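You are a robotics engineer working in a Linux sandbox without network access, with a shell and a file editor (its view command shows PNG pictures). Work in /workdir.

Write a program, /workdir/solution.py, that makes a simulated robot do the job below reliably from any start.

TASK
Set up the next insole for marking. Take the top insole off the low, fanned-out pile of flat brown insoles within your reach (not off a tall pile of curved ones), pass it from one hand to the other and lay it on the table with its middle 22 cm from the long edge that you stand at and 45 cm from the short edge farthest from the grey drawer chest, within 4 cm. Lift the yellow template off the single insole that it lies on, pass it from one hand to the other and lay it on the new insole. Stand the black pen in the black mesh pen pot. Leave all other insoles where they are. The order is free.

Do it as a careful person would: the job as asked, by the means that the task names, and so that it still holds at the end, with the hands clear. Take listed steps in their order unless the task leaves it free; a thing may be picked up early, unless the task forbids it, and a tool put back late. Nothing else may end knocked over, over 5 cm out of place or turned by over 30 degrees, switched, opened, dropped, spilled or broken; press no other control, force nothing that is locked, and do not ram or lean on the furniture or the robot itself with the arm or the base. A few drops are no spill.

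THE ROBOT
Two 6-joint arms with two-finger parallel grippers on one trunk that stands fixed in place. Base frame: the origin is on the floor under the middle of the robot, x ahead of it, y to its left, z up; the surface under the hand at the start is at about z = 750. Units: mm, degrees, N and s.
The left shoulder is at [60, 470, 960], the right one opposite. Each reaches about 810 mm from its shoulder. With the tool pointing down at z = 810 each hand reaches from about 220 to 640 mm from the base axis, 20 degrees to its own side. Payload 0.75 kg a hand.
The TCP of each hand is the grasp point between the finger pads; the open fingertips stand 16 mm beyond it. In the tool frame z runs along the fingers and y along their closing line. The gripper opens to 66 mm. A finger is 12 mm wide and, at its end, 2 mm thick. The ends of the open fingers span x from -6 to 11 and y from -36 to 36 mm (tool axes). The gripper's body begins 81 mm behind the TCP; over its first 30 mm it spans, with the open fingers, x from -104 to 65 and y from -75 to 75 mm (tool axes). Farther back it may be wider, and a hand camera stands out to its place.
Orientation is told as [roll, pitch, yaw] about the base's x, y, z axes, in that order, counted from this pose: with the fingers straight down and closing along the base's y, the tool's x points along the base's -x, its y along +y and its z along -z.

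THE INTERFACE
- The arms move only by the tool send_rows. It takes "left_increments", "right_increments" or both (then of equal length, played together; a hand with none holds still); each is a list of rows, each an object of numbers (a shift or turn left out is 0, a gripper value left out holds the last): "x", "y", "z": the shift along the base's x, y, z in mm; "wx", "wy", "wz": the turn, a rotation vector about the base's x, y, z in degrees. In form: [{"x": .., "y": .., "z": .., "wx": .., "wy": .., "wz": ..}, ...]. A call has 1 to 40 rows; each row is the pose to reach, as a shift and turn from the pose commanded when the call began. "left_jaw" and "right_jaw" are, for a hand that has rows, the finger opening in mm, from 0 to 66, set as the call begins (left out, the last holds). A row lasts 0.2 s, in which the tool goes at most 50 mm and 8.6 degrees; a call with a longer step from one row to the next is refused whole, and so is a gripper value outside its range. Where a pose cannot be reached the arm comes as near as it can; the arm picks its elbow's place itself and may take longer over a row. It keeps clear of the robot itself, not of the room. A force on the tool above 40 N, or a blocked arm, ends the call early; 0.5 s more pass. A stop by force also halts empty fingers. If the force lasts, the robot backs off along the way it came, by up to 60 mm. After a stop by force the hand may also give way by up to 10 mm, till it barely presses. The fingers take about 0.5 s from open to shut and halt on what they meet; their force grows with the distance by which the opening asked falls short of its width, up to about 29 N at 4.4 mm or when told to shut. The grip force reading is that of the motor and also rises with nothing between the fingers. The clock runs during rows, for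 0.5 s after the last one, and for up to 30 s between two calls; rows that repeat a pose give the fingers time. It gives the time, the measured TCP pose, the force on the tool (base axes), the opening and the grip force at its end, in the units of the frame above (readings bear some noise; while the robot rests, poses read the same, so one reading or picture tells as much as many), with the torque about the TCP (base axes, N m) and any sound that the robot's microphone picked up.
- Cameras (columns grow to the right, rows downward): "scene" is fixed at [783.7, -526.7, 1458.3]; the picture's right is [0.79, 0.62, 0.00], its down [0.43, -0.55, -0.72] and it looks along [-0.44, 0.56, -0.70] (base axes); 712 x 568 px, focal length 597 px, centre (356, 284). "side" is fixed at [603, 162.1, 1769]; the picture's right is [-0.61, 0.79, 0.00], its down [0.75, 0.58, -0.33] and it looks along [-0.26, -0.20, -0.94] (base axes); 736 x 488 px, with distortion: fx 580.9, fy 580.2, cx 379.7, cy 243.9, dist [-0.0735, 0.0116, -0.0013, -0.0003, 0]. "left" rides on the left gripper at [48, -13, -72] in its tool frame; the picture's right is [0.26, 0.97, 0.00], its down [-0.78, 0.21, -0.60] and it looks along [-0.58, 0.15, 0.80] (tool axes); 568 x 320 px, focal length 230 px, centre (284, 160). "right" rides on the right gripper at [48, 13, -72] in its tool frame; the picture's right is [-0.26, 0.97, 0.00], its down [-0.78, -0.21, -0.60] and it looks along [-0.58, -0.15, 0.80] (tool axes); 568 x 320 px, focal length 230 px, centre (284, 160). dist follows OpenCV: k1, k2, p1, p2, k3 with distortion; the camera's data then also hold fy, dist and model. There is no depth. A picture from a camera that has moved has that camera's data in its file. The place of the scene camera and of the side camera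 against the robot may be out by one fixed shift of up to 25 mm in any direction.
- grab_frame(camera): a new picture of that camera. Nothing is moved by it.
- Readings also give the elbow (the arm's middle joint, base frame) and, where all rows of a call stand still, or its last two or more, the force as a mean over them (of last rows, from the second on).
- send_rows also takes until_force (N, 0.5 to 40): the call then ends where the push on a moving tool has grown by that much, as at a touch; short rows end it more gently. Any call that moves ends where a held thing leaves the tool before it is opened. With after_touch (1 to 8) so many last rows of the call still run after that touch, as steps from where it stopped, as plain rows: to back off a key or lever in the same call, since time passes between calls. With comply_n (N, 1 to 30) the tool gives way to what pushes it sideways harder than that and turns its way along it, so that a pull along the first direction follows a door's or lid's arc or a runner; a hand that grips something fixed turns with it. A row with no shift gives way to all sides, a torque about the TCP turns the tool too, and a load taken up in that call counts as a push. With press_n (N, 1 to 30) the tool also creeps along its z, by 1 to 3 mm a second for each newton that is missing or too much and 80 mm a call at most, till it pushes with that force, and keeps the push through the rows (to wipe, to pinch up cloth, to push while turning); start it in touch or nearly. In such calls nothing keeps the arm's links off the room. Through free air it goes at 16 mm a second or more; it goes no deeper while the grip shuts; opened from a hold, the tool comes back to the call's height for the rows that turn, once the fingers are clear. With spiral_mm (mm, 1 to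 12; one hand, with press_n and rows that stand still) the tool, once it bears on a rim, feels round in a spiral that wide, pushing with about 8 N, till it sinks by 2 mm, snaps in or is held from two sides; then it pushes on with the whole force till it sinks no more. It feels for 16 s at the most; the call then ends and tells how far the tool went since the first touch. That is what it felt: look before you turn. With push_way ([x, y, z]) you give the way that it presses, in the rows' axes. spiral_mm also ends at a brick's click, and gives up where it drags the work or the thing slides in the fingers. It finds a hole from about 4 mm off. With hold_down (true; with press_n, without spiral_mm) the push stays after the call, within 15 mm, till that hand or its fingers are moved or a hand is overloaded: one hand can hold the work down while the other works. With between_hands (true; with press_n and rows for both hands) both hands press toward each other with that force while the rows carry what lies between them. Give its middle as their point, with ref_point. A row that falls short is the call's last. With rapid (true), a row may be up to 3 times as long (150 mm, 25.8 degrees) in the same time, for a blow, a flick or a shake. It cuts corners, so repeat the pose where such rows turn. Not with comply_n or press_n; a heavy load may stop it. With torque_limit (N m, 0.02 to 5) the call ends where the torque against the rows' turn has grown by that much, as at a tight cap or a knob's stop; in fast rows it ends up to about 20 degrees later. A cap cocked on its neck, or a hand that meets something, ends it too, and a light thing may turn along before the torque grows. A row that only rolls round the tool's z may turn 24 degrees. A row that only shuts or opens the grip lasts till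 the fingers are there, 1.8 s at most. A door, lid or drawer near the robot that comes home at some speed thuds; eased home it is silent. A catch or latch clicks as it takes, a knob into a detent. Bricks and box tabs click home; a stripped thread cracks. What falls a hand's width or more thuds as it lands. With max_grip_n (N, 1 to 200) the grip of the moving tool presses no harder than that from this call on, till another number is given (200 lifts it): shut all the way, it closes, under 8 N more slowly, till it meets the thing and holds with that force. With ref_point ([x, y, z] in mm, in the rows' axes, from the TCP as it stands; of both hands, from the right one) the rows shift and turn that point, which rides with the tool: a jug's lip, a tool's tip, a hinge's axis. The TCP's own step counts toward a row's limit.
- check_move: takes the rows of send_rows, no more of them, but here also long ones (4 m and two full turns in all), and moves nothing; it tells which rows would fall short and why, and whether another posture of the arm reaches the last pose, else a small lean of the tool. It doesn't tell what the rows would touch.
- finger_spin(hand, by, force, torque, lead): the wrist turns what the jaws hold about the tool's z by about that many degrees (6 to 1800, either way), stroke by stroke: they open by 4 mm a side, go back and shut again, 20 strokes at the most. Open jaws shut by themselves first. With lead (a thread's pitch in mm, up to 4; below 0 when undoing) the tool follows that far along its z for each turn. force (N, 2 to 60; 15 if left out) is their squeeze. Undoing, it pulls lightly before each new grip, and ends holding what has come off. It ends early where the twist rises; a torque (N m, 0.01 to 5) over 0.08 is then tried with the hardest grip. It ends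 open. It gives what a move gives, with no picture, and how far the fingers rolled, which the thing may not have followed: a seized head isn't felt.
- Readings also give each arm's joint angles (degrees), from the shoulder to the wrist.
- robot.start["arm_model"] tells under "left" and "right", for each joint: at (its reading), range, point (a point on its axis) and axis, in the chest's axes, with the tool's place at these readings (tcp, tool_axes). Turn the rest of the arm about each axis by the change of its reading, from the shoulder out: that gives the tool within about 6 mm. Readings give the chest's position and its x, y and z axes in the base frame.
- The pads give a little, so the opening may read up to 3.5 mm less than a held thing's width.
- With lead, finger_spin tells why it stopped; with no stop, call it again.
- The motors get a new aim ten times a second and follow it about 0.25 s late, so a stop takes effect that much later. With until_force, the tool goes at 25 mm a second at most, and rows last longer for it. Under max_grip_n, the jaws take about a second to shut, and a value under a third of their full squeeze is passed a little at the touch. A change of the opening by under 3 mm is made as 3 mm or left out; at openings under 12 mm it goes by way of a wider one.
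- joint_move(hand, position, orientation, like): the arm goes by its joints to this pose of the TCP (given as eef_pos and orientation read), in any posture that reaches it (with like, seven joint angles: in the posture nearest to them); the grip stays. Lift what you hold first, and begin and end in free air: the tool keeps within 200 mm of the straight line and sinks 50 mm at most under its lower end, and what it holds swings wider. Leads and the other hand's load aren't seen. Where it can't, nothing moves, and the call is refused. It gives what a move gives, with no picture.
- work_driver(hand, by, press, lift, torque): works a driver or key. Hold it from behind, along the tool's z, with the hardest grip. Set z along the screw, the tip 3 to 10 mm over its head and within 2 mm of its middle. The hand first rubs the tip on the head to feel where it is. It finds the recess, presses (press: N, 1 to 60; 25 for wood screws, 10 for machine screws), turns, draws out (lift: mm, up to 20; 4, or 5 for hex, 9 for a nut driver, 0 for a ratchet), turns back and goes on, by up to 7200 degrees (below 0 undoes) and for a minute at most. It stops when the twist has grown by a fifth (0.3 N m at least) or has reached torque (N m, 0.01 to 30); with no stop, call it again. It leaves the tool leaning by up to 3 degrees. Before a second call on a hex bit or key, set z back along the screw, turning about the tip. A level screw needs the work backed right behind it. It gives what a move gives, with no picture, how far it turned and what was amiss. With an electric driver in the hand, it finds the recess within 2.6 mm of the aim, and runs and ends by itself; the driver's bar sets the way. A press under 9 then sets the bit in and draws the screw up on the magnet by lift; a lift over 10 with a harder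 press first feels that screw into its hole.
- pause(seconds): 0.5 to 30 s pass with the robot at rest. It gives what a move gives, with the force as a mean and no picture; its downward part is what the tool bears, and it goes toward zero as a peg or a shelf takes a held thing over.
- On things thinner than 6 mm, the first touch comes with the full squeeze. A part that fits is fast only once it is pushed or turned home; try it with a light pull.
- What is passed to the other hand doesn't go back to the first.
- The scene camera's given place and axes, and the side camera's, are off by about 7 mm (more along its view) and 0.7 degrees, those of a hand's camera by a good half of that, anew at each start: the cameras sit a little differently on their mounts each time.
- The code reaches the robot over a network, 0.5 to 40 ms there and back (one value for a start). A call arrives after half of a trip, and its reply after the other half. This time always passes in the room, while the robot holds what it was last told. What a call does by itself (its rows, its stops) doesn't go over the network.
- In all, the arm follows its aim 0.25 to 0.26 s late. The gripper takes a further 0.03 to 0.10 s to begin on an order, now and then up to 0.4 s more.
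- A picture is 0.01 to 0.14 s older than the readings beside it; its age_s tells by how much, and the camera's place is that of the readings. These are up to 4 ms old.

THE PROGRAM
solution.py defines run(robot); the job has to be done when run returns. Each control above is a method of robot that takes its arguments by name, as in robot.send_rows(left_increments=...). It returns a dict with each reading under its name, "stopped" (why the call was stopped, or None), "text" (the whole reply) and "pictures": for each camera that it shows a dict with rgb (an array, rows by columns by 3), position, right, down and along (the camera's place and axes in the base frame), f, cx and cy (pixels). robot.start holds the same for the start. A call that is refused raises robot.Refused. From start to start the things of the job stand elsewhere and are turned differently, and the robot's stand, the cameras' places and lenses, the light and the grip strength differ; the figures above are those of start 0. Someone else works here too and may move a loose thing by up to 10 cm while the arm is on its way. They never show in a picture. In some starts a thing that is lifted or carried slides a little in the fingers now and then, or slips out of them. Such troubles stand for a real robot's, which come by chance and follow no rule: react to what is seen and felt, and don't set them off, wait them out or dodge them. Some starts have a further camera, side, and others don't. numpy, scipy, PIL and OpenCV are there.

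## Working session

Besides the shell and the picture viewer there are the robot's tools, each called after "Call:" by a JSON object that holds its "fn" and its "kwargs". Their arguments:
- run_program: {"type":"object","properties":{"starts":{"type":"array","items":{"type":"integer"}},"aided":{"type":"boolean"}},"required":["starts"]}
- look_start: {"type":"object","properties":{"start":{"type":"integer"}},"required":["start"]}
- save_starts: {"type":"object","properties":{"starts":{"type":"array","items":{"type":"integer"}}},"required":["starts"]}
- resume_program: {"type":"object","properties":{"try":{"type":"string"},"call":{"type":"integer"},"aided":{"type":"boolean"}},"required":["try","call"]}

Start 0 reads:
t: 0.0
left_eef_pos: [342.0, 93.2, 1032.7]
left_orientation: [0.7, 0.5, -0.1]
left_force: [0.1, -0.3, 0.3]
left_torque: [0.01, 0.07, 0.01]
left_opening: 65.9
left_grasp_force: 0.0
left_joint angles: [53.2, 23.5, 0.0, 62.4, 0.0, 94.9, 53.1]
left_elbow: [164.0, 330.0, 1211.0]
right_eef_pos: [302.0, -185.8, 1122.1]
right_orientation: [-0.5, 0.4, 0.0]
right_force: [-0.3, 0.1, 0.4]
right_torque: [-0.03, 0.05, 0.0]
right_opening: 65.9
right_grasp_force: 0.2
right_joint angles: [49.6, 4.6, 0.0, 72.4, 0.0, 103.6, 49.5]
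right_elbow: [113.9, -407.0, 1254.1]
chest position: [0.0, -0.0, 960.1]
chest axes: [[1.0, -0.0002, 0.0], [0.0002, 1.0, 0.0], [0.0, 0.0, 1.0]]
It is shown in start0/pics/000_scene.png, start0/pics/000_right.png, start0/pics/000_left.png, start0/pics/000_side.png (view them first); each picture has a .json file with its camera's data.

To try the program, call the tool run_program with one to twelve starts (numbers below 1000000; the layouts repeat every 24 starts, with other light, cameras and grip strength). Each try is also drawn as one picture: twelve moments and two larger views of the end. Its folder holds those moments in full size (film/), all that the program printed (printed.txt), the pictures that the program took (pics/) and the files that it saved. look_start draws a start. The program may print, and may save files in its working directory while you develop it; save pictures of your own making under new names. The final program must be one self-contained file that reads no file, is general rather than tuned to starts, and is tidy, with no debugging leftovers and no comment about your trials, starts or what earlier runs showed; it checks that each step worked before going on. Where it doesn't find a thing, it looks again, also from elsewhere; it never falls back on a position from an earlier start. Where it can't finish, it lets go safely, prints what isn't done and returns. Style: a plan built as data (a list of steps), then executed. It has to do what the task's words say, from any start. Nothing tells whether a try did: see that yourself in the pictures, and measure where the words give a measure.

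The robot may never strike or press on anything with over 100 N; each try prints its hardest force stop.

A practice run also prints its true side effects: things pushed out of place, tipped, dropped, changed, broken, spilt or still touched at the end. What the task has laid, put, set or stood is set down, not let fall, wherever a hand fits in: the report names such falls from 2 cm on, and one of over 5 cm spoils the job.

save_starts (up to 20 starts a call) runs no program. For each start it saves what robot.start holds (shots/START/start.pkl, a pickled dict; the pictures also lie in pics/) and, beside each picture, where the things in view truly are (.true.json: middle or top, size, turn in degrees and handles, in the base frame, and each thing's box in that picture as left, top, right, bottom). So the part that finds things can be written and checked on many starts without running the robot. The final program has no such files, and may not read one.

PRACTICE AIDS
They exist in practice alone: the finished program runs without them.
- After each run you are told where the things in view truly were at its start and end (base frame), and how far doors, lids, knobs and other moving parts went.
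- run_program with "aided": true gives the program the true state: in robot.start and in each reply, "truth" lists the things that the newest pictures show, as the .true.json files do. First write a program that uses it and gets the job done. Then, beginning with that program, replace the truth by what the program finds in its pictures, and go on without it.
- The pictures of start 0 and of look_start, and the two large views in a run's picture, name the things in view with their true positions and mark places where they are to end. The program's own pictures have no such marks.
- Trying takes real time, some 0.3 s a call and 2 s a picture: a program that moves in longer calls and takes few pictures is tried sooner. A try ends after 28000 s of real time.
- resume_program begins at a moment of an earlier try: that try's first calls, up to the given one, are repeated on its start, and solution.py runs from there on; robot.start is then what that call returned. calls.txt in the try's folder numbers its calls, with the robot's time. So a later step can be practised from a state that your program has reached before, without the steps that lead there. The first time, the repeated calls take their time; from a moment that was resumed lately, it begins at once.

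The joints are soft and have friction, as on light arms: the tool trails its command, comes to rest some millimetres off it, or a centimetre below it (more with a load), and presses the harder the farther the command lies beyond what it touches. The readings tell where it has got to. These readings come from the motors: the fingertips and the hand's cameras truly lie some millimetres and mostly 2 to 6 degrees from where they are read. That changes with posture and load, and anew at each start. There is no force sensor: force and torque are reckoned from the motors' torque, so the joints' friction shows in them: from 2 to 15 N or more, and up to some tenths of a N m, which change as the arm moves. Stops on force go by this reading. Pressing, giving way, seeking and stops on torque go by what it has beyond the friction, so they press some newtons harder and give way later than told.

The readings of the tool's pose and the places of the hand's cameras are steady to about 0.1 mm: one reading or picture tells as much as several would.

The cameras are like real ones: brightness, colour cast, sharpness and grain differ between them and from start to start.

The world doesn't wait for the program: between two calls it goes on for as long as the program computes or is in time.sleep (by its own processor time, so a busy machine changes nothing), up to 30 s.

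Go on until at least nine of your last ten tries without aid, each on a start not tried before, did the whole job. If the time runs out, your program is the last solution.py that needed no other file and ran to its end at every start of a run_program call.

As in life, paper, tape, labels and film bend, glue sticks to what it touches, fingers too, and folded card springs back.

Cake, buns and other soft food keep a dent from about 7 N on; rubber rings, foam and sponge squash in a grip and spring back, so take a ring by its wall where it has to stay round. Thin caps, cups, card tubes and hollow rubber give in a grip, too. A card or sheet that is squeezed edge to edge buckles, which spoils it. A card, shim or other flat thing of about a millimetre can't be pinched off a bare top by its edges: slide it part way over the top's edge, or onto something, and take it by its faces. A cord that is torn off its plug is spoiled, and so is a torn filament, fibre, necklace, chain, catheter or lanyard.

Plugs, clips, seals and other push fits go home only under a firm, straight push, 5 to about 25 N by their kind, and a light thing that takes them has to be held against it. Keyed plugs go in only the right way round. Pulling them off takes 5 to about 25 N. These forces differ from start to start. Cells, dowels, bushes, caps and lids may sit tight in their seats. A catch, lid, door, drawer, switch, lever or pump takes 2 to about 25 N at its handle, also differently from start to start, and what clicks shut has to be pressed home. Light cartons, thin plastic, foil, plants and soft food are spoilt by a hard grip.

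```bash
cd /workdir; ls -laR . | head -50; cat start0/pics/*.json; nproc; free -g; python3 -V; pip list 2>/dev/null
```

```text
.:
total 16
drwxr-xr-x  4 agent agent 4096 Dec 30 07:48 .
drwxr-xr-x 22 root  root  4096 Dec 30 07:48 ..
drwxr-xr-x  2 agent agent 4096 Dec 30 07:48 pics
drwxr-xr-x  3 agent agent 4096 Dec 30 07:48 start0

./pics:
total 8
drwxr-xr-x 2 agent agent 4096 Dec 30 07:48 .
drwxr-xr-x 4 agent agent 4096 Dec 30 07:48 ..

./start0:
total 12
drwxr-xr-x 3 agent agent 4096 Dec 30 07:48 .
drwxr-xr-x 4 agent agent 4096 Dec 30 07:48 ..
drwxr-xr-x 2 agent agent 4096 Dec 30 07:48 pics

./start0/pics:
total 1628
drwxr-xr-x 2 agent agent   4096 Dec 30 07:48 .
drwxr-xr-x 3 agent agent   4096 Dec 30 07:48 ..
-rw-r--r-- 1 agent agent    195 Jan  1  1970 000_left.json
-rw-r--r-- 1 agent agent 287577 Jan  1  1970 000_left.png
-rw-r--r-- 1 agent agent    199 Jan  1  1970 000_right.json
-rw-r--r-- 1 agent agent 267908 Jan  1  1970 000_right.png
-rw-r--r-- 1 agent agent    196 Jan  1  1970 000_scene.json
-rw-r--r-- 1 agent agent 586419 Jan  1  1970 000_scene.png
-rw-r--r-- 1 agent agent    276 Jan  1  1970 000_side.json
-rw-r--r-- 1 agent agent 489473 Jan  1  1970 000_side.png
{"position": [294.4, 79.4, 1105.9], "right": [-0.2548, 0.9669, 0.0146], "down": [0.7805, 0.1968, 0.5934], "along": [0.5709, 0.1625, -0.8048], "f": 229.8, "cx": 284.0, "cy": 160.0, "age_s": 0.038}{"position": [254.7, -172.8, 1194.6], "right": [0.2558, 0.9667, -0.0091], "down": [0.7791, -0.2006, 0.5938], "along": [0.5722, -0.1589, -0.8046], "f": 229.8, "cx": 284.0, "cy": 160.0, "age_s": 0.047}{"position": [783.7, -526.7, 1458.3], "right": [0.7882, 0.6154, 0.0], "down": [0.4293, -0.5499, -0.7165], "along": [-0.4409, 0.5647, -0.6976], "f": 597.0, "cx": 356.0, "cy": 284.0, "age_s": 0.055}{"position": [603.0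, 162.1, 1769.0], "right": [-0.6096, 0.7927, 0.0], "down": [0.7487, 0.5757, -0.3286], "along": [-0.2605, -0.2003, -0.9445], "f": 580.9, "cx": 379.7, "cy": 243.9, "fy": 580.2, "dist": [-0.0735, 0.0116, -0.0013, -0.0003, 0], "model": "radial", "age_s": 0.031}2
               total        used        free      shared  buff/cache   available
Mem:               3           0           3           0           0           3
Swap:              0           0           0
Python 3.13.15
```

View /workdir/start0/pics/000_scene.png

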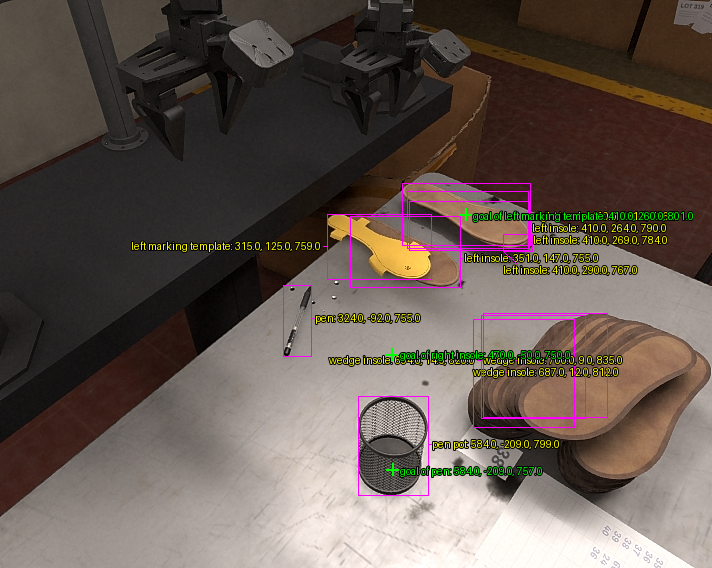

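View /workdir/start0/pics/000_side.png

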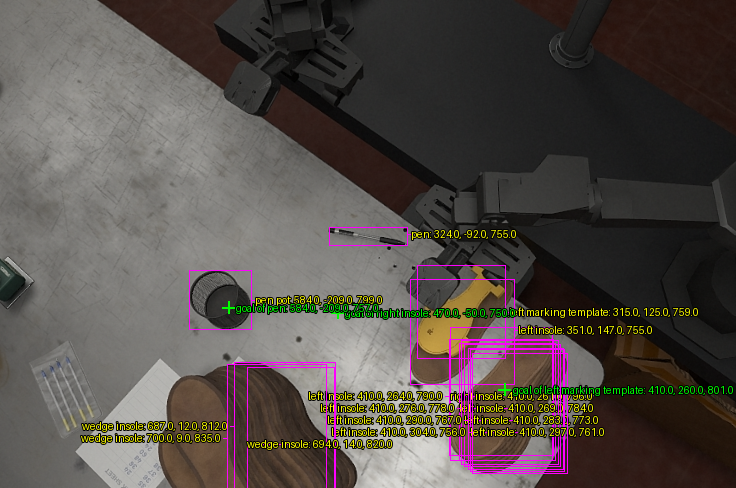

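View /workdir/start0/pics/000_left.png

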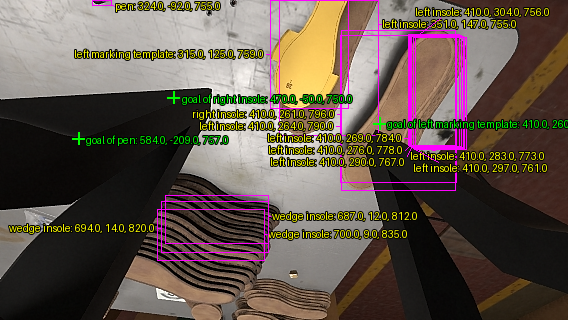

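View /workdir/start0/pics/000_right.png

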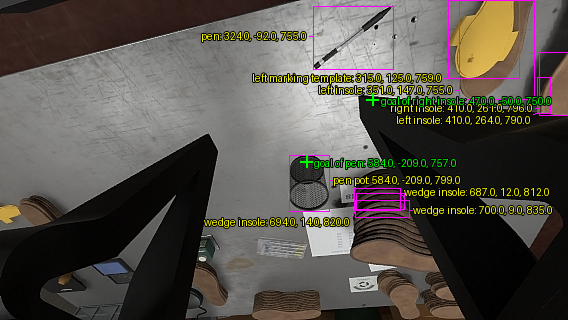

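Call:
{"fn": "save_starts", "kwargs": {"starts": [0,1,2,3,4,5,6,7,8,9,10,11,12,13,14,15,16,17,18,19]}}

```text
shots/0: start.pkl, pics/000_scene.true.json, pics/000_right.true.json, pics/000_left.true.json, pics/000_side.true.json
shots/1: start.pkl, pics/000_scene.true.json, pics/000_right.true.json, pics/000_left.true.json, pics/000_side.true.json
shots/2: start.pkl, pics/000_scene.true.json, pics/000_right.true.json, pics/000_left.true.json, pics/000_side.true.json
shots/3: start.pkl, pics/000_scene.true.json, pics/000_right.true.json, pics/000_left.true.json, pics/000_side.true.json
shots/4: start.pkl, pics/000_scene.true.json, pics/000_right.true.json, pics/000_left.true.json, pics/000_side.true.json
shots/5: start.pkl, pics/000_scene.true.json, pics/000_right.true.json, pics/000_left.true.json, pics/000_side.true.json
shots/6: start.pkl, pics/000_scene.true.json, pics/000_right.true.json, pics/000_left.true.json, pics/000_side.true.json
shots/7: start.pkl, pics/000_scene.true.json, pics/000_right.true.json, pics/000_left.true.json, pics/000_side.true.json
shots/8: start.pkl, pics/000_scene.true.json, pics/000_right.true.json, pics/000_left.true.json, pics/000_side.true.json
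shots/9: start.pkl, pics/000_scene.true.json, pics/000_right.true.json, pics/000_left.true.json, pics/000_side.true.json
shots/10: start.pkl, pics/000_scene.true.json, pics/000_right.true.json, pics/000_left.true.json, pics/000_side.true.json
shots/11: start.pkl, pics/000_scene.true.json, pics/000_right.true.json, pics/000_left.true.json, pics/000_side.true.json
shots/12: start.pkl, pics/000_scene.true.json, pics/000_right.true.json, pics/000_left.true.json, pics/000_side.true.json
shots/13: start.pkl, pics/000_scene.true.json, pics/000_right.true.json, pics/000_left.true.json, pics/000_side.true.json
shots/14: start.pkl, pics/000_scene.true.json, pics/000_right.true.json, pics/000_left.true.json, pics/000_side.true.json
shots/15: start.pkl, pics/000_scene.true.json, pics/000_right.true.json, pics/000_left.true.json, pics/000_side.true.json
shots/16: start.pkl, pics/000_scene.true.json, pics/000_right.true.json, pics/000_left.true.json, pics/000_side.true.json
shots/17: start.pkl, pics/000_scene.true.json, pics/000_right.true.json, pics/000_left.true.json, pics/000_side.true.json
shots/18: start.pkl, pics/000_scene.true.json, pics/000_right.true.json, pics/000_left.true.json, pics/000_side.true.json
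shots/19: start.pkl, pics/000_scene.true.json, pics/000_right.true.json, pics/000_left.true.json, pics/000_side.true.json
```

```bash
cd /workdir; ls shots/0 shots/0/pics; python3 -c "
import pickle,json
d=pickle.load(open('shots/0/start.pkl','rb'))
for k,v in d.items():
    if k=='pictures':
        for c,p in v.items(): print(c,{a:(b if a!='rgb' else b.shape) for a,b in p.items()})
    else: print(k,':',v)
"; cat shots/0/pics/000_scene.true.json; python3 -c "import cv2,scipy,numpy,PIL;print(cv2.__version__,scipy.__version__,numpy.__version__,PIL.__version__)"; python3 -c "import matplotlib"; python3 -c "import sklearn"; python3 -c "import torch"; which gcc g++ cc
```

```text
shots/0:
pics
start.pkl

shots/0/pics:
000_left.json
000_left.png
000_left.true.json
000_right.json
000_right.png
000_right.true.json
000_scene.json
000_scene.png
000_scene.true.json
000_side.json
000_side.png
000_side.true.json
stopped : None
text : t: 0.0
left_eef_pos: [342.0, 93.2, 1032.7]
left_orientation: [0.7, 0.5, -0.1]
left_force: [0.1, -0.3, 0.3]
left_torque: [0.01, 0.07, 0.01]
left_opening: 65.9
left_grasp_force: 0.0
left_joint angles: [53.2, 23.5, 0.0, 62.4, 0.0, 94.9, 53.1]
left_elbow: [164.0, 330.0, 1211.0]
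right_eef_pos: [302.0, -185.8, 1122.1]
right_orientation: [-0.5, 0.4, 0.0]
right_force: [-0.3, 0.1, 0.4]
right_torque: [-0.03, 0.05, 0.0]
right_opening: 65.9
right_grasp_force: 0.2
right_joint angles: [49.6, 4.6, 0.0, 72.4, 0.0, 103.6, 49.5]
right_elbow: [113.9, -407.0, 1254.1]
chest position: [0.0, -0.0, 960.1]
chest axes: [[1.0, -0.0002, 0.0], [0.0002, 1.0, 0.0], [0.0, 0.0, 1.0]]
t : 0.0
left_eef_pos : [342.0, 93.2, 1032.7]
left_orientation : [0.7, 0.5, -0.1]
left_force : [0.1, -0.3, 0.3]
left_torque : [0.01, 0.07, 0.01]
left_opening : 65.9
left_grasp_force : 0.0
left_joint angles : [53.2, 23.5, 0.0, 62.4, 0.0, 94.9, 53.1]
left_elbow : [164.0, 330.0, 1211.0]
right_eef_pos : [302.0, -185.8, 1122.1]
right_orientation : [-0.5, 0.4, 0.0]
right_force : [-0.3, 0.1, 0.4]
right_torque : [-0.03, 0.05, 0.0]
right_opening : 65.9
right_grasp_force : 0.2
right_joint angles : [49.6, 4.6, 0.0, 72.4, 0.0, 103.6, 49.5]
right_elbow : [113.9, -407.0, 1254.1]
chest position : [0.0, -0.0, 960.1]
chest axes : [[1.0, -0.0002, 0.0], [0.0002, 1.0, 0.0], [0.0, 0.0, 1.0]]
scene {'position': array([ 783.7, -526.7, 1458.3]), 'right': array([0.7882, 0.6154, 0.    ]), 'down': array([ 0.4293, -0.5499, -0.7165]), 'along': array([-0.4409,  0.5647, -0.6976]), 'f': 597.0, 'cx': 356.0, 'cy': 284.0, 'age_s': 0.055, 'rgb': (568, 712, 3)}
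right {'position': array([ 254.7, -172.8, 1194.6]), 'right': array([ 0.2558,  0.9667, -0.0091]), 'down': array([ 0.7791, -0.2006,  0.5938]), 'along': array([ 0.5722, -0.1589, -0.8046]), 'f': 229.8, 'cx': 284.0, 'cy': 160.0, 'age_s': 0.047, 'rgb': (320, 568, 3)}
left {'position': array([ 294.4,   79.4, 1105.9]), 'right': array([-0.2548,  0.9669,  0.0146]), 'down': array([0.7805, 0.1968, 0.5934]), 'along': array([ 0.5709,  0.1625, -0.8048]), 'f': 229.8, 'cx': 284.0, 'cy': 160.0, 'age_s': 0.038, 'rgb': (320, 568, 3)}
side {'position': array([ 603. ,  162.1, 1769. ]), 'right': array([-0.6096,  0.7927,  0.    ]), 'down': array([ 0.7487,  0.5757, -0.3286]), 'along': array([-0.2605, -0.2003, -0.9445]), 'f': 580.9, 'cx': 379.7, 'cy': 243.9, 'fy': 580.2, 'dist': array([-0.0735,  0.0116, -0.0013, -0.0003,  0.    ]), 'model': 'radial', 'age_s': 0.031, 'rgb': (488, 736, 3)}
arm_model : {'left': {'at': [53.21, 23.51, 0.0, 62.45, -0.03, 94.92, 53.07], 'range': [[-175.0, 175.0], [-104.0, 70.0], [0.0, 0.0], [2.0, 178.0], [-175.0, 175.0], [-105.0, 126.0], [-175.0, 175.0]], 'point': [[60.0, 470.0, -48.1], [60.0, 470.0, 0.0], [60.0, 470.0, 0.0], [164.4, 330.4, 251.4], [283.8, 170.7, 265.5], [343.6, 90.8, 272.5], [342.6, 92.1, 167.8]], 'axis': [[0.0, 0.0, -1.0], [0.8009, 0.5988, 0.0], [0.0, 0.0, 0.0], [0.8009, 0.5988, 0.0], [-0.5973, 0.7989, -0.0706], [0.8008, 0.5989, 0.0005], [0.0087, -0.0125, 0.9999]], 'slides': [False, False, False, False, False, False, False], 'tcp': [341.9, 93.3, 72.8], 'tool_axes': [[-1.0, 0.0015, 0.0079], [0.0016, 0.9999, 0.0124], [-0.0079, 0.0125, -0.9999]]}, 'right': {'at': [49.57, 4.58, 0.0, 72.39, 0.0, 103.64, 49.54], 'range': [[-175.0, 175.0], [-104.0, 70.0], [0.0, 0.0], [2.0, 178.0], [-175.0, 175.0], [-105.0, 126.0], [-175.0, 175.0]], 'point': [[60.0, -470.0, -48.0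], [60.0, -470.0, 0.0], [60.0, -470.0, 0.0], [114.0, -406.6, 294.3], [240.4, -258.3, 339.4], [303.6, -184.1, 361.9], [302.9, -185.0, 257.2]], 'axis': [[0.0, 0.0, 1.0], [-0.7611, 0.6486, 0.0], [0.0, 0.0, 0.0], [-0.7611, 0.6486, 0.0], [0.6319, 0.7416, 0.2254], [-0.7612, 0.6486, 0.0001], [-0.007, -0.0081, -0.9999]], 'slides': [False, False, False, False, False, False, False], 'tcp': [302.3, -185.7, 162.2], 'tool_axes': [[-1.0, 0.0004, 0.0062], [0.0003, 1.0, -0.0081], [-0.0062, -0.0081, -0.9999]]}}
{"time_s": 0.0, "things": [{"name": "right insole", "centre": [410.0, 261.0, 796.0], "size": [254.0, 92.0, 11.0], "yaw": 0.0, "tilt": 0, "foot_top_z": [790.0, 801.0], "box": [402, 183, 530, 245]}, {"name": "table marking spot", "top": [500.0, -20.0, 750.0], "size": [480.0, 220.0], "yaw": -90.0}, {"name": "left marking template", "centre": [315.0, 125.0, 759.0], "size": [231.0, 108.0, 13.0], "yaw": -5.0, "tilt": 3, "foot_top_z": [748.0, 771.0], "box": [327, 214, 431, 279]}, {"name": "pen", "centre": [324.0, -92.0, 755.0], "size": [150.0, 10.0, 10.0], "yaw": -63.0, "tilt": 0, "foot_top_z": [750.0, 761.0], "box": [283, 285, 311, 356]}, {"name": "pen pot", "centre": [584.0, -209.0, 799.0], "size": [80.0, 80.0, 98.0], "yaw": -66.0, "tilt": 0, "foot_top_z": [750.0, 848.0], "box": [358, 396, 428, 495]}, {"name": "left insole", "centre": [351.0, 147.0, 755.0], "size": [254.0, 92.0, 11.0], "yaw": -3.0, "tilt": 1, "foot_top_z": [747.0, 763.0], "box": [350, 216, 460, 287]}, {"name": "left insole", "centre": [410.0, 264.0, 790.0], "size": [254.0, 92.0, 11.0], "yaw": 0.0, "tilt": 0, "foot_top_z": [784.0, 796.0], "box": [407, 191, 528, 248]}, {"name": "left insole", "centre": [410.0, 269.0, 784.0], "size": [254.0, 92.0, 11.0], "yaw": 0.0, "tilt": 0, "foot_top_z": [779.0, 790.0], "box": [409, 201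, 529, 250]}, {"name": "left insole", "centre": [410.0, 276.0, 778.0], "size": [254.0, 92.0, 11.0], "yaw": 0.0, "tilt": 0, "foot_top_z": [773.0, 784.0]}, {"name": "left insole", "centre": [410.0, 283.0, 773.0], "size": [254.0, 92.0, 11.0], "yaw": 0.0, "tilt": 0, "foot_top_z": [767.0, 778.0]}, {"name": "left insole", "centre": [410.0, 290.0, 767.0], "size": [254.0, 92.0, 11.0], "yaw": 0.0, "tilt": 0, "foot_top_z": [761.0, 773.0], "box": [503, 234, 532, 251]}, {"name": "left insole", "centre": [410.0, 297.0, 761.0], "size": [254.0, 92.0, 11.0], "yaw": 0.0, "tilt": 0, "foot_top_z": [756.0, 767.0]}, {"name": "left insole", "centre": [410.0, 304.0, 756.0], "size": [254.0, 92.0, 11.0], "yaw": 0.0, "tilt": 0, "foot_top_z": [750.0, 761.0]}, {"name": "wedge insole", "centre": [687.0, 12.0, 812.0], "size": [262.0, 92.0, 19.0], "yaw": -102.0, "tilt": 1, "foot_top_z": [802.0, 823.0], "box": [473, 319, 574, 427]}, {"name": "wedge insole", "centre": [700.0, 9.0, 835.0], "size": [262.0, 92.0, 19.0], "yaw": -103.0, "tilt": 1, "foot_top_z": [824.0, 846.0], "box": [483, 313, 607, 417]}, {"name": "wedge insole", "centre": [694.0, 14.0, 820.0], "size": [262.0, 92.0, 19.0], "yaw": -101.0, "tilt": 1, "foot_top_z": [809.0, 830.0], "box": [481, 315, 585, 418]}]}4.12.0 1.16.1 2.3.5 12.3.0Traceback (most recent call last):
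  File "<string>", line 1, in <module>
    import matplotlib
ModuleNotFoundError: No module named 'matplotlib'
Traceback (most recent call last):
  File "<string>", line 1, in <module>
    import sklearn
ModuleNotFoundError: No module named 'sklearn'
Traceback (most recent call last):
  File "<string>", line 1, in <module>
    import torch
ModuleNotFoundError: No module named 'torch'
which: no gcc in (/usr/local/sbin:/usr/local/bin:/usr/sbin:/usr/bin:/sbin:/bin)
which: no g++ in (/usr/local/sbin:/usr/local/bin:/usr/sbin:/usr/bin:/sbin:/bin)
which: no cc in (/usr/local/sbin:/usr/local/bin:/usr/sbin:/usr/bin:/sbin:/bin)
```

Call:
{"fn": "save_starts", "kwargs": {"starts": [20,21,22,23,24,25,26,27,28,29,30,31,32,33,34,35,36,37,38,39]}}

```text
shots/20: start.pkl, pics/000_scene.true.json, pics/000_right.true.json, pics/000_left.true.json, pics/000_side.true.json
shots/21: start.pkl, pics/000_scene.true.json, pics/000_right.true.json, pics/000_left.true.json, pics/000_side.true.json
shots/22: start.pkl, pics/000_scene.true.json, pics/000_right.true.json, pics/000_left.true.json, pics/000_side.true.json
shots/23: start.pkl, pics/000_scene.true.json, pics/000_right.true.json, pics/000_left.true.json, pics/000_side.true.json
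shots/24: start.pkl, pics/000_scene.true.json, pics/000_right.true.json, pics/000_left.true.json, pics/000_side.true.json
shots/25: start.pkl, pics/000_scene.true.json, pics/000_right.true.json, pics/000_left.true.json, pics/000_side.true.json
shots/26: start.pkl, pics/000_scene.true.json, pics/000_right.true.json, pics/000_left.true.json, pics/000_side.true.json
shots/27: start.pkl, pics/000_scene.true.json, pics/000_right.true.json, pics/000_left.true.json, pics/000_side.true.json
shots/28: start.pkl, pics/000_scene.true.json, pics/000_right.true.json, pics/000_left.true.json, pics/000_side.true.json
shots/29: start.pkl, pics/000_scene.true.json, pics/000_right.true.json, pics/000_left.true.json, pics/000_side.true.json
shots/30: start.pkl, pics/000_scene.true.json, pics/000_right.true.json, pics/000_left.true.json, pics/000_side.true.json
shots/31: start.pkl, pics/000_scene.true.json, pics/000_right.true.json, pics/000_left.true.json, pics/000_side.true.json
shots/32: start.pkl, pics/000_scene.true.json, pics/000_right.true.json, pics/000_left.true.json, pics/000_side.true.json
shots/33: start.pkl, pics/000_scene.true.json, pics/000_right.true.json, pics/000_left.true.json, pics/000_side.true.json
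shots/34: start.pkl, pics/000_scene.true.json, pics/000_right.true.json, pics/000_left.true.json, pics/000_side.true.json
shots/35: start.pkl, pics/000_scene.true.json, pics/000_right.true.json, pics/000_left.true.json, pics/000_side.true.json
shots/36: start.pkl, pics/000_scene.true.json, pics/000_right.true.json, pics/000_left.true.json, pics/000_side.true.json
shots/37: start.pkl, pics/000_scene.true.json, pics/000_right.true.json, pics/000_left.true.json, pics/000_side.true.json
shots/38: start.pkl, pics/000_scene.true.json, pics/000_right.true.json, pics/000_left.true.json, pics/000_side.true.json
shots/39: start.pkl, pics/000_scene.true.json, pics/000_right.true.json, pics/000_left.true.json, pics/000_side.true.json
```

```bash
cd /workdir; mkdir -p dev view; cat > dev/common.py <<'E'
import pickle,json,numpy as np,cv2,glob,os
def load(s):
    return pickle.load(open(f'/workdir/shots/{s}/start.pkl','rb'))
def truth(s):
    seen={}
    for f in sorted(glob.glob(f'/workdir/shots/{s}/pics/*.true.json')):
        for t in json.load(open(f))['things']:
            k=(t['name'],tuple(t.get('centre',t.get('top'))))
            seen.setdefault(k,t)
    return list(seen.values())
def sheet(ims,cols,w=None):
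    h=max(i.shape[0] for i in ims); ww=max(i.shape[1] for i in ims)
    rows=(len(ims)+cols-1)//cols
    o=np.zeros((rows*h,cols*ww,3),np.uint8)
    for k,i in enumerate(ims):
        o[(k//cols)*h:(k//cols)*h+i.shape[0],(k%cols)*ww:(k%cols)*ww+i.shape[1]]=i
    if w: o=cv2.resize(o,(w,int(o.shape[0]*w/o.shape[1])),interpolation=cv2.INTER_AREA)
    return o
def save(n,rgb): cv2.imwrite('/workdir/view/'+n,rgb[...,::-1])
E
cd dev; python3 -c "
from common import *
for s in range(20):
    d=load(s); T=truth(s)
    print('---',s,list(d['pictures']),d['left_eef_pos'],d['right_eef_pos'],d['chest position'],d['pictures']['scene']['position'])
    for t in T:
        if t['name']=='wedge insole': continue
        if t['name']=='left insole' and 757<t['centre'][2]<789: continue
        print('   ',t['name'],t.get('centre',t.get('top')),t['size'],t['yaw'],t.get('tilt'))
"
```

```text
--- 0 ['scene', 'right', 'left', 'side'] [342.0, 93.2, 1032.7] [302.0, -185.8, 1122.1] [0.0, -0.0, 960.1] [ 783.7 -526.7 1458.3]
    right insole [410.0, 261.0, 796.0] [254.0, 92.0, 11.0] 0.0 0
    table marking spot [500.0, -20.0, 750.0] [480.0, 220.0] -90.0 None
    left marking template [315.0, 125.0, 759.0] [231.0, 108.0, 13.0] -5.0 3
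    pen [324.0, -92.0, 755.0] [150.0, 10.0, 10.0] -63.0 0
    pen pot [584.0, -209.0, 799.0] [80.0, 80.0, 98.0] -66.0 0
    left insole [351.0, 147.0, 755.0] [254.0, 92.0, 11.0] -3.0 1
    left insole [410.0, 264.0, 790.0] [254.0, 92.0, 11.0] 0.0 0
    left insole [410.0, 304.0, 756.0] [254.0, 92.0, 11.0] 0.0 0
--- 1 ['scene', 'right', 'left', 'side'] [344.0, 85.8, 1032.7] [311.3, -169.0, 1109.2] [-0.3, -0.0, 959.9] [ 745.4 -661.6 1428.4]
    right insole [460.0, 211.0, 796.0] [254.0, 92.0, 11.0] 0.0 0
    table marking spot [550.0, -70.0, 750.0] [480.0, 220.0] -90.0 None
    left marking template [365.0, 75.0, 759.0] [231.0, 108.0, 13.0] -5.0 3
    pen [374.0, -142.0, 755.0] [150.0, 10.0, 10.0] -63.0 0
    pen pot [554.0, -266.0, 799.0] [80.0, 80.0, 98.0] -175.0 0
    left insole [401.0, 97.0, 755.0] [254.0, 92.0, 11.0] -3.0 1
    left insole [460.0, 214.0, 790.0] [254.0, 92.0, 11.0] 0.0 0
    left insole [460.0, 254.0, 756.0] [254.0, 92.0, 11.0] 0.0 0
--- 2 ['scene', 'right', 'left', 'side'] [278.4, 81.9, 1085.0] [301.7, -184.8, 1095.9] [0.1, 0.1, 959.9] [1066.6   44.8 1427.9]
    right insole [410.0, 261.0, 796.0] [254.0, 92.0, 11.0] 0.0 0
    table marking spot [500.0, -20.0, 750.0] [480.0, 220.0] -90.0 None
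    left marking template [315.0, 125.0, 759.0] [231.0, 108.0, 13.0] -5.0 3
    pen [324.0, -92.0, 755.0] [150.0, 10.0, 10.0] -63.0 0
    pen pot [554.0, -214.0, 799.0] [80.0, 80.0, 98.0] -69.0 0
    left insole [351.0, 147.0, 755.0] [254.0, 92.0, 11.0] -3.0 1
    left insole [410.0, 264.0, 790.0] [254.0, 92.0, 11.0] 0.0 0
    left insole [410.0, 304.0, 756.0] [254.0, 92.0, 11.0] 0.0 0
--- 3 ['scene', 'right', 'left', 'side'] [275.9, 90.2, 1060.5] [322.5, -146.4, 1033.9] [0.0, 0.2, 960.1] [ 982.5 -250.7 1459.2]
    right insole [410.0, 261.0, 796.0] [254.0, 92.0, 11.0] 0.0 0
    table marking spot [500.0, -20.0, 750.0] [480.0, 220.0] -90.0 None
    left marking template [315.0, 125.0, 759.0] [231.0, 108.0, 13.0] -5.0 3
    pen [324.0, -92.0, 755.0] [150.0, 10.0, 10.0] -63.0 0
    pen pot [486.0, -268.0, 799.0] [80.0, 80.0, 98.0] 95.0 0
    left insole [351.0, 147.0, 755.0] [254.0, 92.0, 11.0] -3.0 1
    left insole [410.0, 264.0, 790.0] [254.0, 92.0, 11.0] 0.0 0
    left insole [410.0, 304.0, 756.0] [254.0, 92.0, 11.0] 0.0 0
--- 4 ['scene', 'right', 'left', 'side'] [322.6, 724.0, 1084.3] [327.6, -133.5, 1034.2] [-0.0, -0.1, 959.9] [1149.    38.3 1616.7]
    right insole [510.0, 311.0, 796.0] [254.0, 92.0, 11.0] 0.0 0
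    table marking spot [600.0, 30.0, 750.0] [480.0, 220.0] -90.0 None
    left marking template [415.0, 175.0, 759.0] [231.0, 108.0, 13.0] -5.0 3
    pen [424.0, -42.0, 755.0] [150.0, 10.0, 10.0] -63.0 0
    pen pot [622.0, -220.0, 799.0] [80.0, 80.0, 98.0] 66.0 0
--- 5 ['scene', 'right', 'left', 'side'] [278.6, 82.1, 1062.9] [335.3, -250.3, 1103.3] [0.1, 0.1, 959.9] [1066.9   99.8 1443.8]
    right insole [460.0, 211.0, 796.0] [254.0, 92.0, 11.0] 0.0 0
    table marking spot [550.0, -70.0, 750.0] [480.0, 220.0] -90.0 None
    left marking template [365.0, 75.0, 759.0] [231.0, 108.0, 13.0] -5.0 3
    pen [374.0, -142.0, 755.0] [150.0, 10.0, 10.0] -63.0 0
    pen pot [523.0, -317.0, 799.0] [80.0, 80.0, 98.0] 134.0 0
    left insole [401.0, 97.0, 755.0] [254.0, 92.0, 11.0] -3.0 1
    left insole [460.0, 214.0, 790.0] [254.0, 92.0, 11.0] 0.0 0
    left insole [460.0, 254.0, 756.0] [254.0, 92.0, 11.0] 0.0 0
--- 6 ['scene', 'right', 'left', 'side'] [328.6, 132.8, 1033.5] [308.7, -174.8, 1076.3] [-0.0, 0.0, 960.0] [ 963.5  204.4 1584. ]
    right insole [460.0, 261.0, 796.0] [254.0, 92.0, 11.0] 0.0 0
    table marking spot [550.0, -20.0, 750.0] [480.0, 220.0] -90.0 None
    left marking template [365.0, 125.0, 759.0] [231.0, 108.0, 13.0] -5.0 3
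    pen [374.0, -92.0, 755.0] [150.0, 10.0, 10.0] -63.0 0
    pen pot [566.0, -165.0, 799.0] [80.0, 80.0, 98.0] -8.0 0
    left insole [401.0, 147.0, 755.0] [254.0, 92.0, 11.0] -3.0 1
    left insole [460.0, 264.0, 790.0] [254.0, 92.0, 11.0] 0.0 0
    left insole [460.0, 304.0, 756.0] [254.0, 92.0, 11.0] 0.0 0
--- 7 ['scene', 'right', 'left', 'side'] [338.9, 104.8, 1034.0] [328.0, -134.0, 1033.6] [0.2, 0.0, 960.2] [ 770.9 -632.4 1419.1]
    right insole [510.0, 261.0, 796.0] [254.0, 92.0, 11.0] 0.0 0
    table marking spot [600.0, -20.0, 750.0] [480.0, 220.0] -90.0 None
    left marking template [415.0, 125.0, 759.0] [231.0, 108.0, 13.0] -5.0 3
    pen [424.0, -92.0, 755.0] [150.0, 10.0, 10.0] -63.0 0
    pen pot [637.0, -217.0, 799.0] [80.0, 80.0, 98.0] -39.0 0
    left insole [451.0, 147.0, 755.0] [254.0, 92.0, 11.0] -3.0 1
    left insole [510.0, 264.0, 790.0] [254.0, 92.0, 11.0] 0.0 0
    left insole [510.0, 304.0, 756.0] [254.0, 92.0, 11.0] 0.0 0
--- 8 ['scene', 'right', 'left', 'side'] [348.5, 62.2, 1031.7] [275.3, -223.1, 1163.8] [-0.0, -0.0, 960.0] [ 788.5 -367.1 1622.8]
    right insole [410.0, 211.0, 796.0] [254.0, 92.0, 11.0] 0.0 0
    table marking spot [500.0, -70.0, 750.0] [480.0, 220.0] -90.0 None
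    left marking template [315.0, 75.0, 759.0] [231.0, 108.0, 13.0] -5.0 3
    pen [324.0, -142.0, 755.0] [150.0, 10.0, 10.0] -63.0 0
    pen pot [590.0, -311.0, 799.0] [80.0, 80.0, 98.0] 10.0 0
    left insole [351.0, 97.0, 755.0] [254.0, 92.0, 11.0] -3.0 1
    left insole [410.0, 214.0, 790.0] [254.0, 92.0, 11.0] 0.0 0
    left insole [410.0, 254.0, 756.0] [254.0, 92.0, 11.0] 0.0 0
--- 9 ['scene', 'right', 'left', 'side'] [289.7, 11.3, 1032.5] [321.5, -268.6, 1137.0] [-0.1, -0.0, 960.2] [ 892.7  438.1 1370.8]
    right insole [410.0, 161.0, 796.0] [254.0, 92.0, 11.0] 0.0 0
    table marking spot [500.0, -120.0, 750.0] [480.0, 220.0] -90.0 None
    left marking template [315.0, 25.0, 759.0] [231.0, 108.0, 13.0] -5.0 3
    pen [324.0, -192.0, 755.0] [150.0, 10.0, 10.0] -63.0 0
    pen pot [574.0, -342.0, 799.0] [80.0, 80.0, 98.0] -176.0 0
    left insole [351.0, 47.0, 755.0] [254.0, 92.0, 11.0] -3.0 1
    left insole [410.0, 164.0, 790.0] [254.0, 92.0, 11.0] 0.0 0
    left insole [410.0, 204.0, 756.0] [254.0, 92.0, 11.0] 0.0 0
--- 10 ['scene', 'right', 'left', 'side'] [287.4, 40.8, 1089.8] [311.0, -169.1, 1065.4] [-0.0, -0.2, 960.0] [ 838.4 -286.1 1649. ]
    right insole [460.0, 211.0, 796.0] [254.0, 92.0, 11.0] 0.0 0
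    table marking spot [550.0, -70.0, 750.0] [480.0, 220.0] -90.0 None
    left marking template [365.0, 75.0, 759.0] [231.0, 108.0, 13.0] -5.0 3
    pen [374.0, -142.0, 755.0] [150.0, 10.0, 10.0] -63.0 0
    pen pot [454.0, -283.0, 799.0] [80.0, 80.0, 98.0] -150.0 0
    left insole [401.0, 97.0, 755.0] [254.0, 92.0, 11.0] -3.0 1
    left insole [460.0, 214.0, 790.0] [254.0, 92.0, 11.0] 0.0 0
    left insole [460.0, 254.0, 756.0] [254.0, 92.0, 11.0] 0.0 0
--- 11 ['scene', 'right', 'left', 'side'] [352.2, 41.1, 1032.8] [371.7, -268.2, 1063.8] [-0.0, 0.1, 960.1] [ 805.2  321.1 1635.6]
    right insole [510.0, 161.0, 796.0] [254.0, 92.0, 11.0] 0.0 0
    table marking spot [600.0, -120.0, 750.0] [480.0, 220.0] -90.0 None
    left marking template [415.0, 25.0, 759.0] [231.0, 108.0, 13.0] -5.0 3
    pen [424.0, -192.0, 755.0] [150.0, 10.0, 10.0] -63.0 0
    pen pot [556.0, -324.0, 799.0] [80.0, 80.0, 98.0] -87.0 0
    left insole [451.0, 47.0, 755.0] [254.0, 92.0, 11.0] -3.0 1
    left insole [510.0, 164.0, 790.0] [254.0, 92.0, 11.0] 0.0 0
    left insole [510.0, 204.0, 756.0] [254.0, 92.0, 11.0] 0.0 0
--- 12 ['scene', 'right', 'left', 'side'] [359.3, 677.4, 1043.0] [346.8, -233.5, 1066.0] [0.1, 0.0, 959.9] [1165.6 -605.8 1821.3]
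    right insole [510.0, 211.0, 796.0] [254.0, 92.0, 11.0] 0.0 0
    table marking spot [600.0, -70.0, 750.0] [480.0, 220.0] -90.0 None
    left marking template [415.0, 75.0, 759.0] [231.0, 108.0, 13.0] -5.0 3
    pen [424.0, -142.0, 755.0] [150.0, 10.0, 10.0] -63.0 0
    pen pot [680.0, -278.0, 799.0] [80.0, 80.0, 98.0] 41.0 0
--- 13 ['scene', 'right', 'left', 'side'] [334.6, 117.8, 1033.8] [320.7, -149.6, 1034.2] [0.2, -0.0, 960.2] [1102.1  379.4 1838.8]
    right insole [410.0, 261.0, 796.0] [254.0, 92.0, 11.0] 0.0 0
    table marking spot [500.0, -20.0, 750.0] [480.0, 220.0] -90.0 None
    left marking template [315.0, 125.0, 759.0] [231.0, 108.0, 13.0] -5.0 3
    pen [324.0, -92.0, 755.0] [150.0, 10.0, 10.0] -63.0 0
    pen pot [490.0, -174.0, 799.0] [80.0, 80.0, 98.0] -145.0 0
    left insole [351.0, 147.0, 755.0] [254.0, 92.0, 11.0] -3.0 1
    left insole [410.0, 264.0, 790.0] [254.0, 92.0, 11.0] 0.0 0
    left insole [410.0, 304.0, 756.0] [254.0, 92.0, 11.0] 0.0 0
--- 14 ['scene', 'right', 'left', 'side'] [338.0, 703.6, 1023.2] [311.5, -169.0, 1073.8] [0.0, -0.1, 960.1] [1256.9   18.2 1581.4]
    right insole [560.0, 261.0, 796.0] [254.0, 92.0, 11.0] 0.0 0
    table marking spot [650.0, -20.0, 750.0] [480.0, 220.0] -90.0 None
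    left marking template [465.0, 125.0, 759.0] [231.0, 108.0, 13.0] -5.0 3
    pen [474.0, -92.0, 755.0] [150.0, 10.0, 10.0] -63.0 0
    pen pot [597.0, -224.0, 799.0] [80.0, 80.0, 98.0] -122.0 0
--- 15 ['scene', 'right', 'left', 'side'] [339.3, 702.1, 1021.9] [366.7, -201.2, 1034.8] [0.1, 0.0, 960.2] [ 885.5 -255.7 1754.6]
    right insole [560.0, 261.0, 796.0] [254.0, 92.0, 11.0] 0.0 0
    table marking spot [650.0, -20.0, 750.0] [480.0, 220.0] -90.0 None
    left marking template [465.0, 125.0, 759.0] [231.0, 108.0, 13.0] -5.0 3
    pen [474.0, -92.0, 755.0] [150.0, 10.0, 10.0] -63.0 0
    pen pot [620.0, -240.0, 799.0] [80.0, 80.0, 98.0] 108.0 0
--- 16 ['scene', 'right', 'left', 'side'] [342.5, 91.2, 1033.2] [318.2, -153.7, 1034.4] [0.2, -0.0, 960.0] [1348.1   20.2 1686.4]
    right insole [460.0, 261.0, 796.0] [254.0, 92.0, 11.0] 0.0 0
    table marking spot [550.0, -20.0, 750.0] [480.0, 220.0] -90.0 None
    left marking template [365.0, 125.0, 759.0] [231.0, 108.0, 13.0] -5.0 3
    pen [374.0, -92.0, 755.0] [150.0, 10.0, 10.0] -63.0 0
    pen pot [537.0, -261.0, 799.0] [80.0, 80.0, 98.0] 174.0 0
    left insole [401.0, 147.0, 755.0] [254.0, 92.0, 11.0] -3.0 1
    left insole [460.0, 264.0, 790.0] [254.0, 92.0, 11.0] 0.0 0
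    left insole [460.0, 304.0, 756.0] [254.0, 92.0, 11.0] 0.0 0
--- 17 ['scene', 'right', 'left', 'side'] [316.0, 160.6, 1034.2] [271.3, -103.0, 1097.1] [0.2, 0.1, 960.0] [1131.6 -154.2 1411.1]
    right insole [510.0, 311.0, 796.0] [254.0, 92.0, 11.0] 0.0 0
    table marking spot [600.0, 30.0, 750.0] [480.0, 220.0] -90.0 None
    left marking template [415.0, 175.0, 759.0] [231.0, 108.0, 13.0] -5.0 3
    pen [424.0, -42.0, 755.0] [150.0, 10.0, 10.0] -63.0 0
    pen pot [604.0, -214.0, 799.0] [80.0, 80.0, 98.0] 108.0 0
    left insole [451.0, 197.0, 755.0] [254.0, 92.0, 11.0] -3.0 1
    left insole [510.0, 314.0, 790.0] [254.0, 92.0, 11.0] 0.0 0
    left insole [510.0, 354.0, 756.0] [254.0, 92.0, 11.0] 0.0 0
--- 18 ['scene', 'right', 'left', 'side'] [337.4, 704.8, 1021.2] [315.1, -161.7, 1034.8] [0.1, -0.0, 960.0] [ 890.8 -468.9 1597.1]
    right insole [560.0, 261.0, 796.0] [254.0, 92.0, 11.0] 0.0 0
    table marking spot [650.0, -20.0, 750.0] [480.0, 220.0] -90.0 None
    left marking template [465.0, 125.0, 759.0] [231.0, 108.0, 13.0] -5.0 3
    pen [474.0, -92.0, 755.0] [150.0, 10.0, 10.0] -63.0 0
    pen pot [752.0, -224.0, 799.0] [80.0, 80.0, 98.0] 128.0 0
--- 19 ['scene', 'right', 'left', 'side'] [344.8, 81.3, 1033.3] [318.3, -154.7, 1056.6] [0.0, -0.1, 960.1] [1074.7 -198.  1568.2]
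    right insole [560.0, 211.0, 796.0] [254.0, 92.0, 11.0] 0.0 0
    table marking spot [650.0, -70.0, 750.0] [480.0, 220.0] -90.0 None
    left marking template [465.0, 75.0, 759.0] [231.0, 108.0, 13.0] -5.0 3
    pen [474.0, -142.0, 755.0] [150.0, 10.0, 10.0] -63.0 0
    pen pot [662.0, -287.0, 799.0] [80.0, 80.0, 98.0] 73.0 0
    left insole [501.0, 97.0, 755.0] [254.0, 92.0, 11.0] -3.0 1
    left insole [560.0, 214.0, 790.0] [254.0, 92.0, 11.0] 0.0 0
    left insole [560.0, 254.0, 756.0] [254.0, 92.0, 11.0] 0.0 0
```

```bash
cd /workdir/dev; python3 -c "
from common import *
for s in range(20,40):
    d=load(s); T=truth(s)
    print('---',s,list(d['pictures']),d['left_eef_pos'],d['right_eef_pos'],d['pictures']['scene']['position'], d['pictures'].get('side',{}).get('position'))
    print('   ',[(t['name'][:8],t.get('centre',t.get('top')),t['yaw']) for t in T if t['name'] in ('right insole','pen','pen pot','left marking template')])
for c in ['scene','side']:
  for k in range(2):
    ims=[]
    for s in range(k*12,k*12+12):
        p=load(s)['pictures'].get(c)
        im=p['rgb'].copy(); cv2.putText(im,str(s),(10,30),0,1,(255,0,0),2); ims.append(im)
    save(f'{c}{k}.png',sheet(ims,4,2000))
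"
```

```text
--- 20 ['scene', 'right', 'left', 'side'] [348.4, 63.3, 1032.1] [393.4, -306.3, 1061.8] [1050.8   97.7 1415.7] [ 446.5  -14.7 1808.1]
    [('right in', [410.0, 211.0, 796.0], 0.0), ('left mar', [315.0, 75.0, 759.0], -5.0), ('pen', [324.0, -142.0, 755.0], -63.0), ('pen pot', [445.0, -288.0, 799.0], -123.0)]
--- 21 ['scene', 'right', 'left', 'side'] [314.6, 162.5, 1034.2] [261.5, -125.4, 1083.7] [ 929.1 -340.6 1538.4] [ 589.9  308.5 1758.1]
    [('right in', [510.0, 311.0, 796.0], 0.0), ('left mar', [415.0, 175.0, 759.0], -5.0), ('pen', [424.0, -42.0, 755.0], -63.0), ('pen pot', [543.0, -199.0, 799.0], -131.0)]
--- 22 ['scene', 'right', 'left', 'side'] [278.8, 77.5, 1059.9] [320.1, -151.4, 1034.4] [ 930.9  146.1 1563.7] [ 370.8  139.  1804.7]
    [('right in', [410.0, 261.0, 796.0], 0.0), ('left mar', [315.0, 125.0, 759.0], -5.0), ('pen', [324.0, -92.0, 755.0], -63.0), ('pen pot', [538.0, -237.0, 799.0], -45.0)]
--- 23 ['scene', 'right', 'left', 'side'] [275.6, 92.2, 1084.5] [307.5, -176.0, 1115.9] [1038.1 -265.1 1373.3] [ 366.1  166.  1799.3]
    [('right in', [410.0, 261.0, 796.0], 0.0), ('left mar', [315.0, 125.0, 759.0], -5.0), ('pen', [324.0, -92.0, 755.0], -63.0), ('pen pot', [515.0, -254.0, 799.0], -2.0)]
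--- 24 ['scene', 'right', 'left', 'side'] [267.2, 114.4, 1098.1] [362.8, -208.6, 1034.5] [1015.5  290.1 1435.1] [ 552.9  -69.7 1789.5]
    [('right in', [410.0, 261.0, 796.0], 0.0), ('left mar', [315.0, 125.0, 759.0], -5.0), ('pen', [324.0, -92.0, 755.0], -63.0), ('pen pot', [584.0, -209.0, 799.0], -66.0)]
--- 25 ['scene', 'right', 'left', 'side'] [338.3, 105.1, 1033.0] [292.5, -200.2, 1144.1] [1143.7  -98.6 1381.5] [ 584.9   13.3 1803.2]
    [('right in', [460.0, 211.0, 796.0], 0.0), ('left mar', [365.0, 75.0, 759.0], -5.0), ('pen', [374.0, -142.0, 755.0], -63.0), ('pen pot', [554.0, -266.0, 799.0], -175.0)]
--- 26 ['scene', 'right', 'left', 'side'] [342.1, 91.0, 1032.8] [327.7, -132.8, 1034.0] [1042.4  -78.3 1454.6] [ 656.3   37.5 2132.7]
    [('right in', [410.0, 261.0, 796.0], 0.0), ('left mar', [315.0, 125.0, 759.0], -5.0), ('pen', [324.0, -92.0, 755.0], -63.0), ('pen pot', [554.0, -214.0, 799.0], -69.0)]
--- 27 ['scene', 'right', 'left', 'side'] [282.8, 66.7, 1092.5] [308.7, -173.8, 1096.0] [ 991.2 -282.8 1429.9] [ 598.7  167.3 1752.3]
    [('right in', [410.0, 261.0, 796.0], 0.0), ('left mar', [315.0, 125.0, 759.0], -5.0), ('pen', [324.0, -92.0, 755.0], -63.0), ('pen pot', [486.0, -268.0, 799.0], 95.0)]
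--- 28 ['scene', 'right', 'left', 'side'] [334.7, 116.4, 1033.6] [269.7, -107.0, 1079.7] [ 952.   176.2 1621.8] [ 552.1  142.7 2147.2]
    [('right in', [510.0, 311.0, 796.0], 0.0), ('left mar', [415.0, 175.0, 759.0], -5.0), ('pen', [424.0, -42.0, 755.0], -63.0), ('pen pot', [622.0, -220.0, 799.0], 66.0)]
--- 29 ['scene', 'right', 'left', 'side'] [351.9, 42.6, 1031.8] [300.5, -187.6, 1096.2] [1055.7 -216.8 1459.7] [ 648.6  150.7 1738.5]
    [('right in', [460.0, 211.0, 796.0], 0.0), ('left mar', [365.0, 75.0, 759.0], -5.0), ('pen', [374.0, -142.0, 755.0], -63.0), ('pen pot', [523.0, -317.0, 799.0], 134.0)]
--- 30 ['scene', 'right', 'left', 'side'] [278.4, 83.1, 1071.3] [270.4, -105.1, 1100.4] [ 595.5 -657.6 1452.3] [ 512.7 -154.5 1798.9]
    [('right in', [460.0, 261.0, 796.0], 0.0), ('left mar', [365.0, 125.0, 759.0], -5.0), ('pen', [374.0, -92.0, 755.0], -63.0), ('pen pot', [566.0, -165.0, 799.0], -8.0)]
--- 31 ['scene', 'right', 'left', 'side'] [337.9, 704.2, 1021.8] [326.8, -136.7, 1033.5] [ 897.8 -889.9 1599. ] [ 715.   348.9 1920.7]
    [('right in', [510.0, 261.0, 796.0], 0.0), ('left mar', [415.0, 125.0, 759.0], -5.0), ('pen', [424.0, -92.0, 755.0], -63.0), ('pen pot', [637.0, -217.0, 799.0], -39.0)]
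--- 32 ['scene', 'right', 'left', 'side'] [340.1, 98.4, 1032.6] [383.5, -274.0, 1035.2] [ 953.2  257.7 1483.2] [ 448.     5.9 1805.7]
    [('right in', [410.0, 211.0, 796.0], 0.0), ('left mar', [315.0, 75.0, 759.0], -5.0), ('pen', [324.0, -142.0, 755.0], -63.0), ('pen pot', [590.0, -311.0, 799.0], 10.0)]
--- 33 ['scene', 'right', 'left', 'side'] [286.1, 48.3, 1058.3] [331.8, -255.5, 1120.6] [1046.  -129.  1457.7] [ 208.5   14.7 2156.6]
    [('right in', [410.0, 161.0, 796.0], 0.0), ('left mar', [315.0, 25.0, 759.0], -5.0), ('pen', [324.0, -192.0, 755.0], -63.0), ('pen pot', [574.0, -342.0, 799.0], -176.0)]
--- 34 ['scene', 'right', 'left', 'side'] [347.8, 66.3, 1031.8] [357.3, -217.6, 1064.9] [ 993.7  155.4 1537.1] [ 316.4   20.  1811.1]
    [('right in', [460.0, 211.0, 796.0], 0.0), ('left mar', [365.0, 75.0, 759.0], -5.0), ('pen', [374.0, -142.0, 755.0], -63.0), ('pen pot', [454.0, -283.0, 799.0], -150.0)]
--- 35 ['scene', 'right', 'left', 'side'] [348.9, 63.0, 1033.0] [342.0, -305.2, 1122.6] [ 855.   430.8 1523.6] [ 754.5  187.8 2103.3]
    [('right in', [510.0, 161.0, 796.0], 0.0), ('left mar', [415.0, 25.0, 759.0], -5.0), ('pen', [424.0, -192.0, 755.0], -63.0), ('pen pot', [556.0, -324.0, 799.0], -87.0)]
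--- 36 ['scene', 'right', 'left', 'side'] [333.5, 118.7, 1034.1] [341.8, -241.4, 1075.3] [ 899.9  420.3 1519.1] [ 625.8 -170.8 1782.5]
    [('right in', [510.0, 211.0, 796.0], 0.0), ('left mar', [415.0, 75.0, 759.0], -5.0), ('pen', [424.0, -142.0, 755.0], -63.0), ('pen pot', [680.0, -278.0, 799.0], 41.0)]
--- 37 ['scene', 'right', 'left', 'side'] [274.4, 94.6, 1085.0] [266.9, -113.2, 1071.7] [ 949.6  196.  1551.2] [ 360.1  173.3 1812.7]
    [('right in', [410.0, 261.0, 796.0], 0.0), ('left mar', [315.0, 125.0, 759.0], -5.0), ('pen', [324.0, -92.0, 755.0], -63.0), ('pen pot', [490.0, -174.0, 799.0], -145.0)]
--- 38 ['scene', 'right', 'left', 'side'] [338.1, 703.8, 1023.2] [317.0, -157.9, 1087.6] [ 771.  -323.2 1764.1] [ 936.3   57.9 2231.1]
    [('right in', [560.0, 261.0, 796.0], 0.0), ('left mar', [465.0, 125.0, 759.0], -5.0), ('pen', [474.0, -92.0, 755.0], -63.0), ('pen pot', [597.0, -224.0, 799.0], -122.0)]
--- 39 ['scene', 'right', 'left', 'side'] [339.2, 702.0, 1022.0] [264.3, -119.2, 1100.4] [ 990. -378. 1600.] [ 727.5  228.8 1931.4]
    [('right in', [560.0, 261.0, 796.0], 0.0), ('left mar', [465.0, 125.0, 759.0], -5.0), ('pen', [474.0, -92.0, 755.0], -63.0), ('pen pot', [620.0, -240.0, 799.0], 108.0)]
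```

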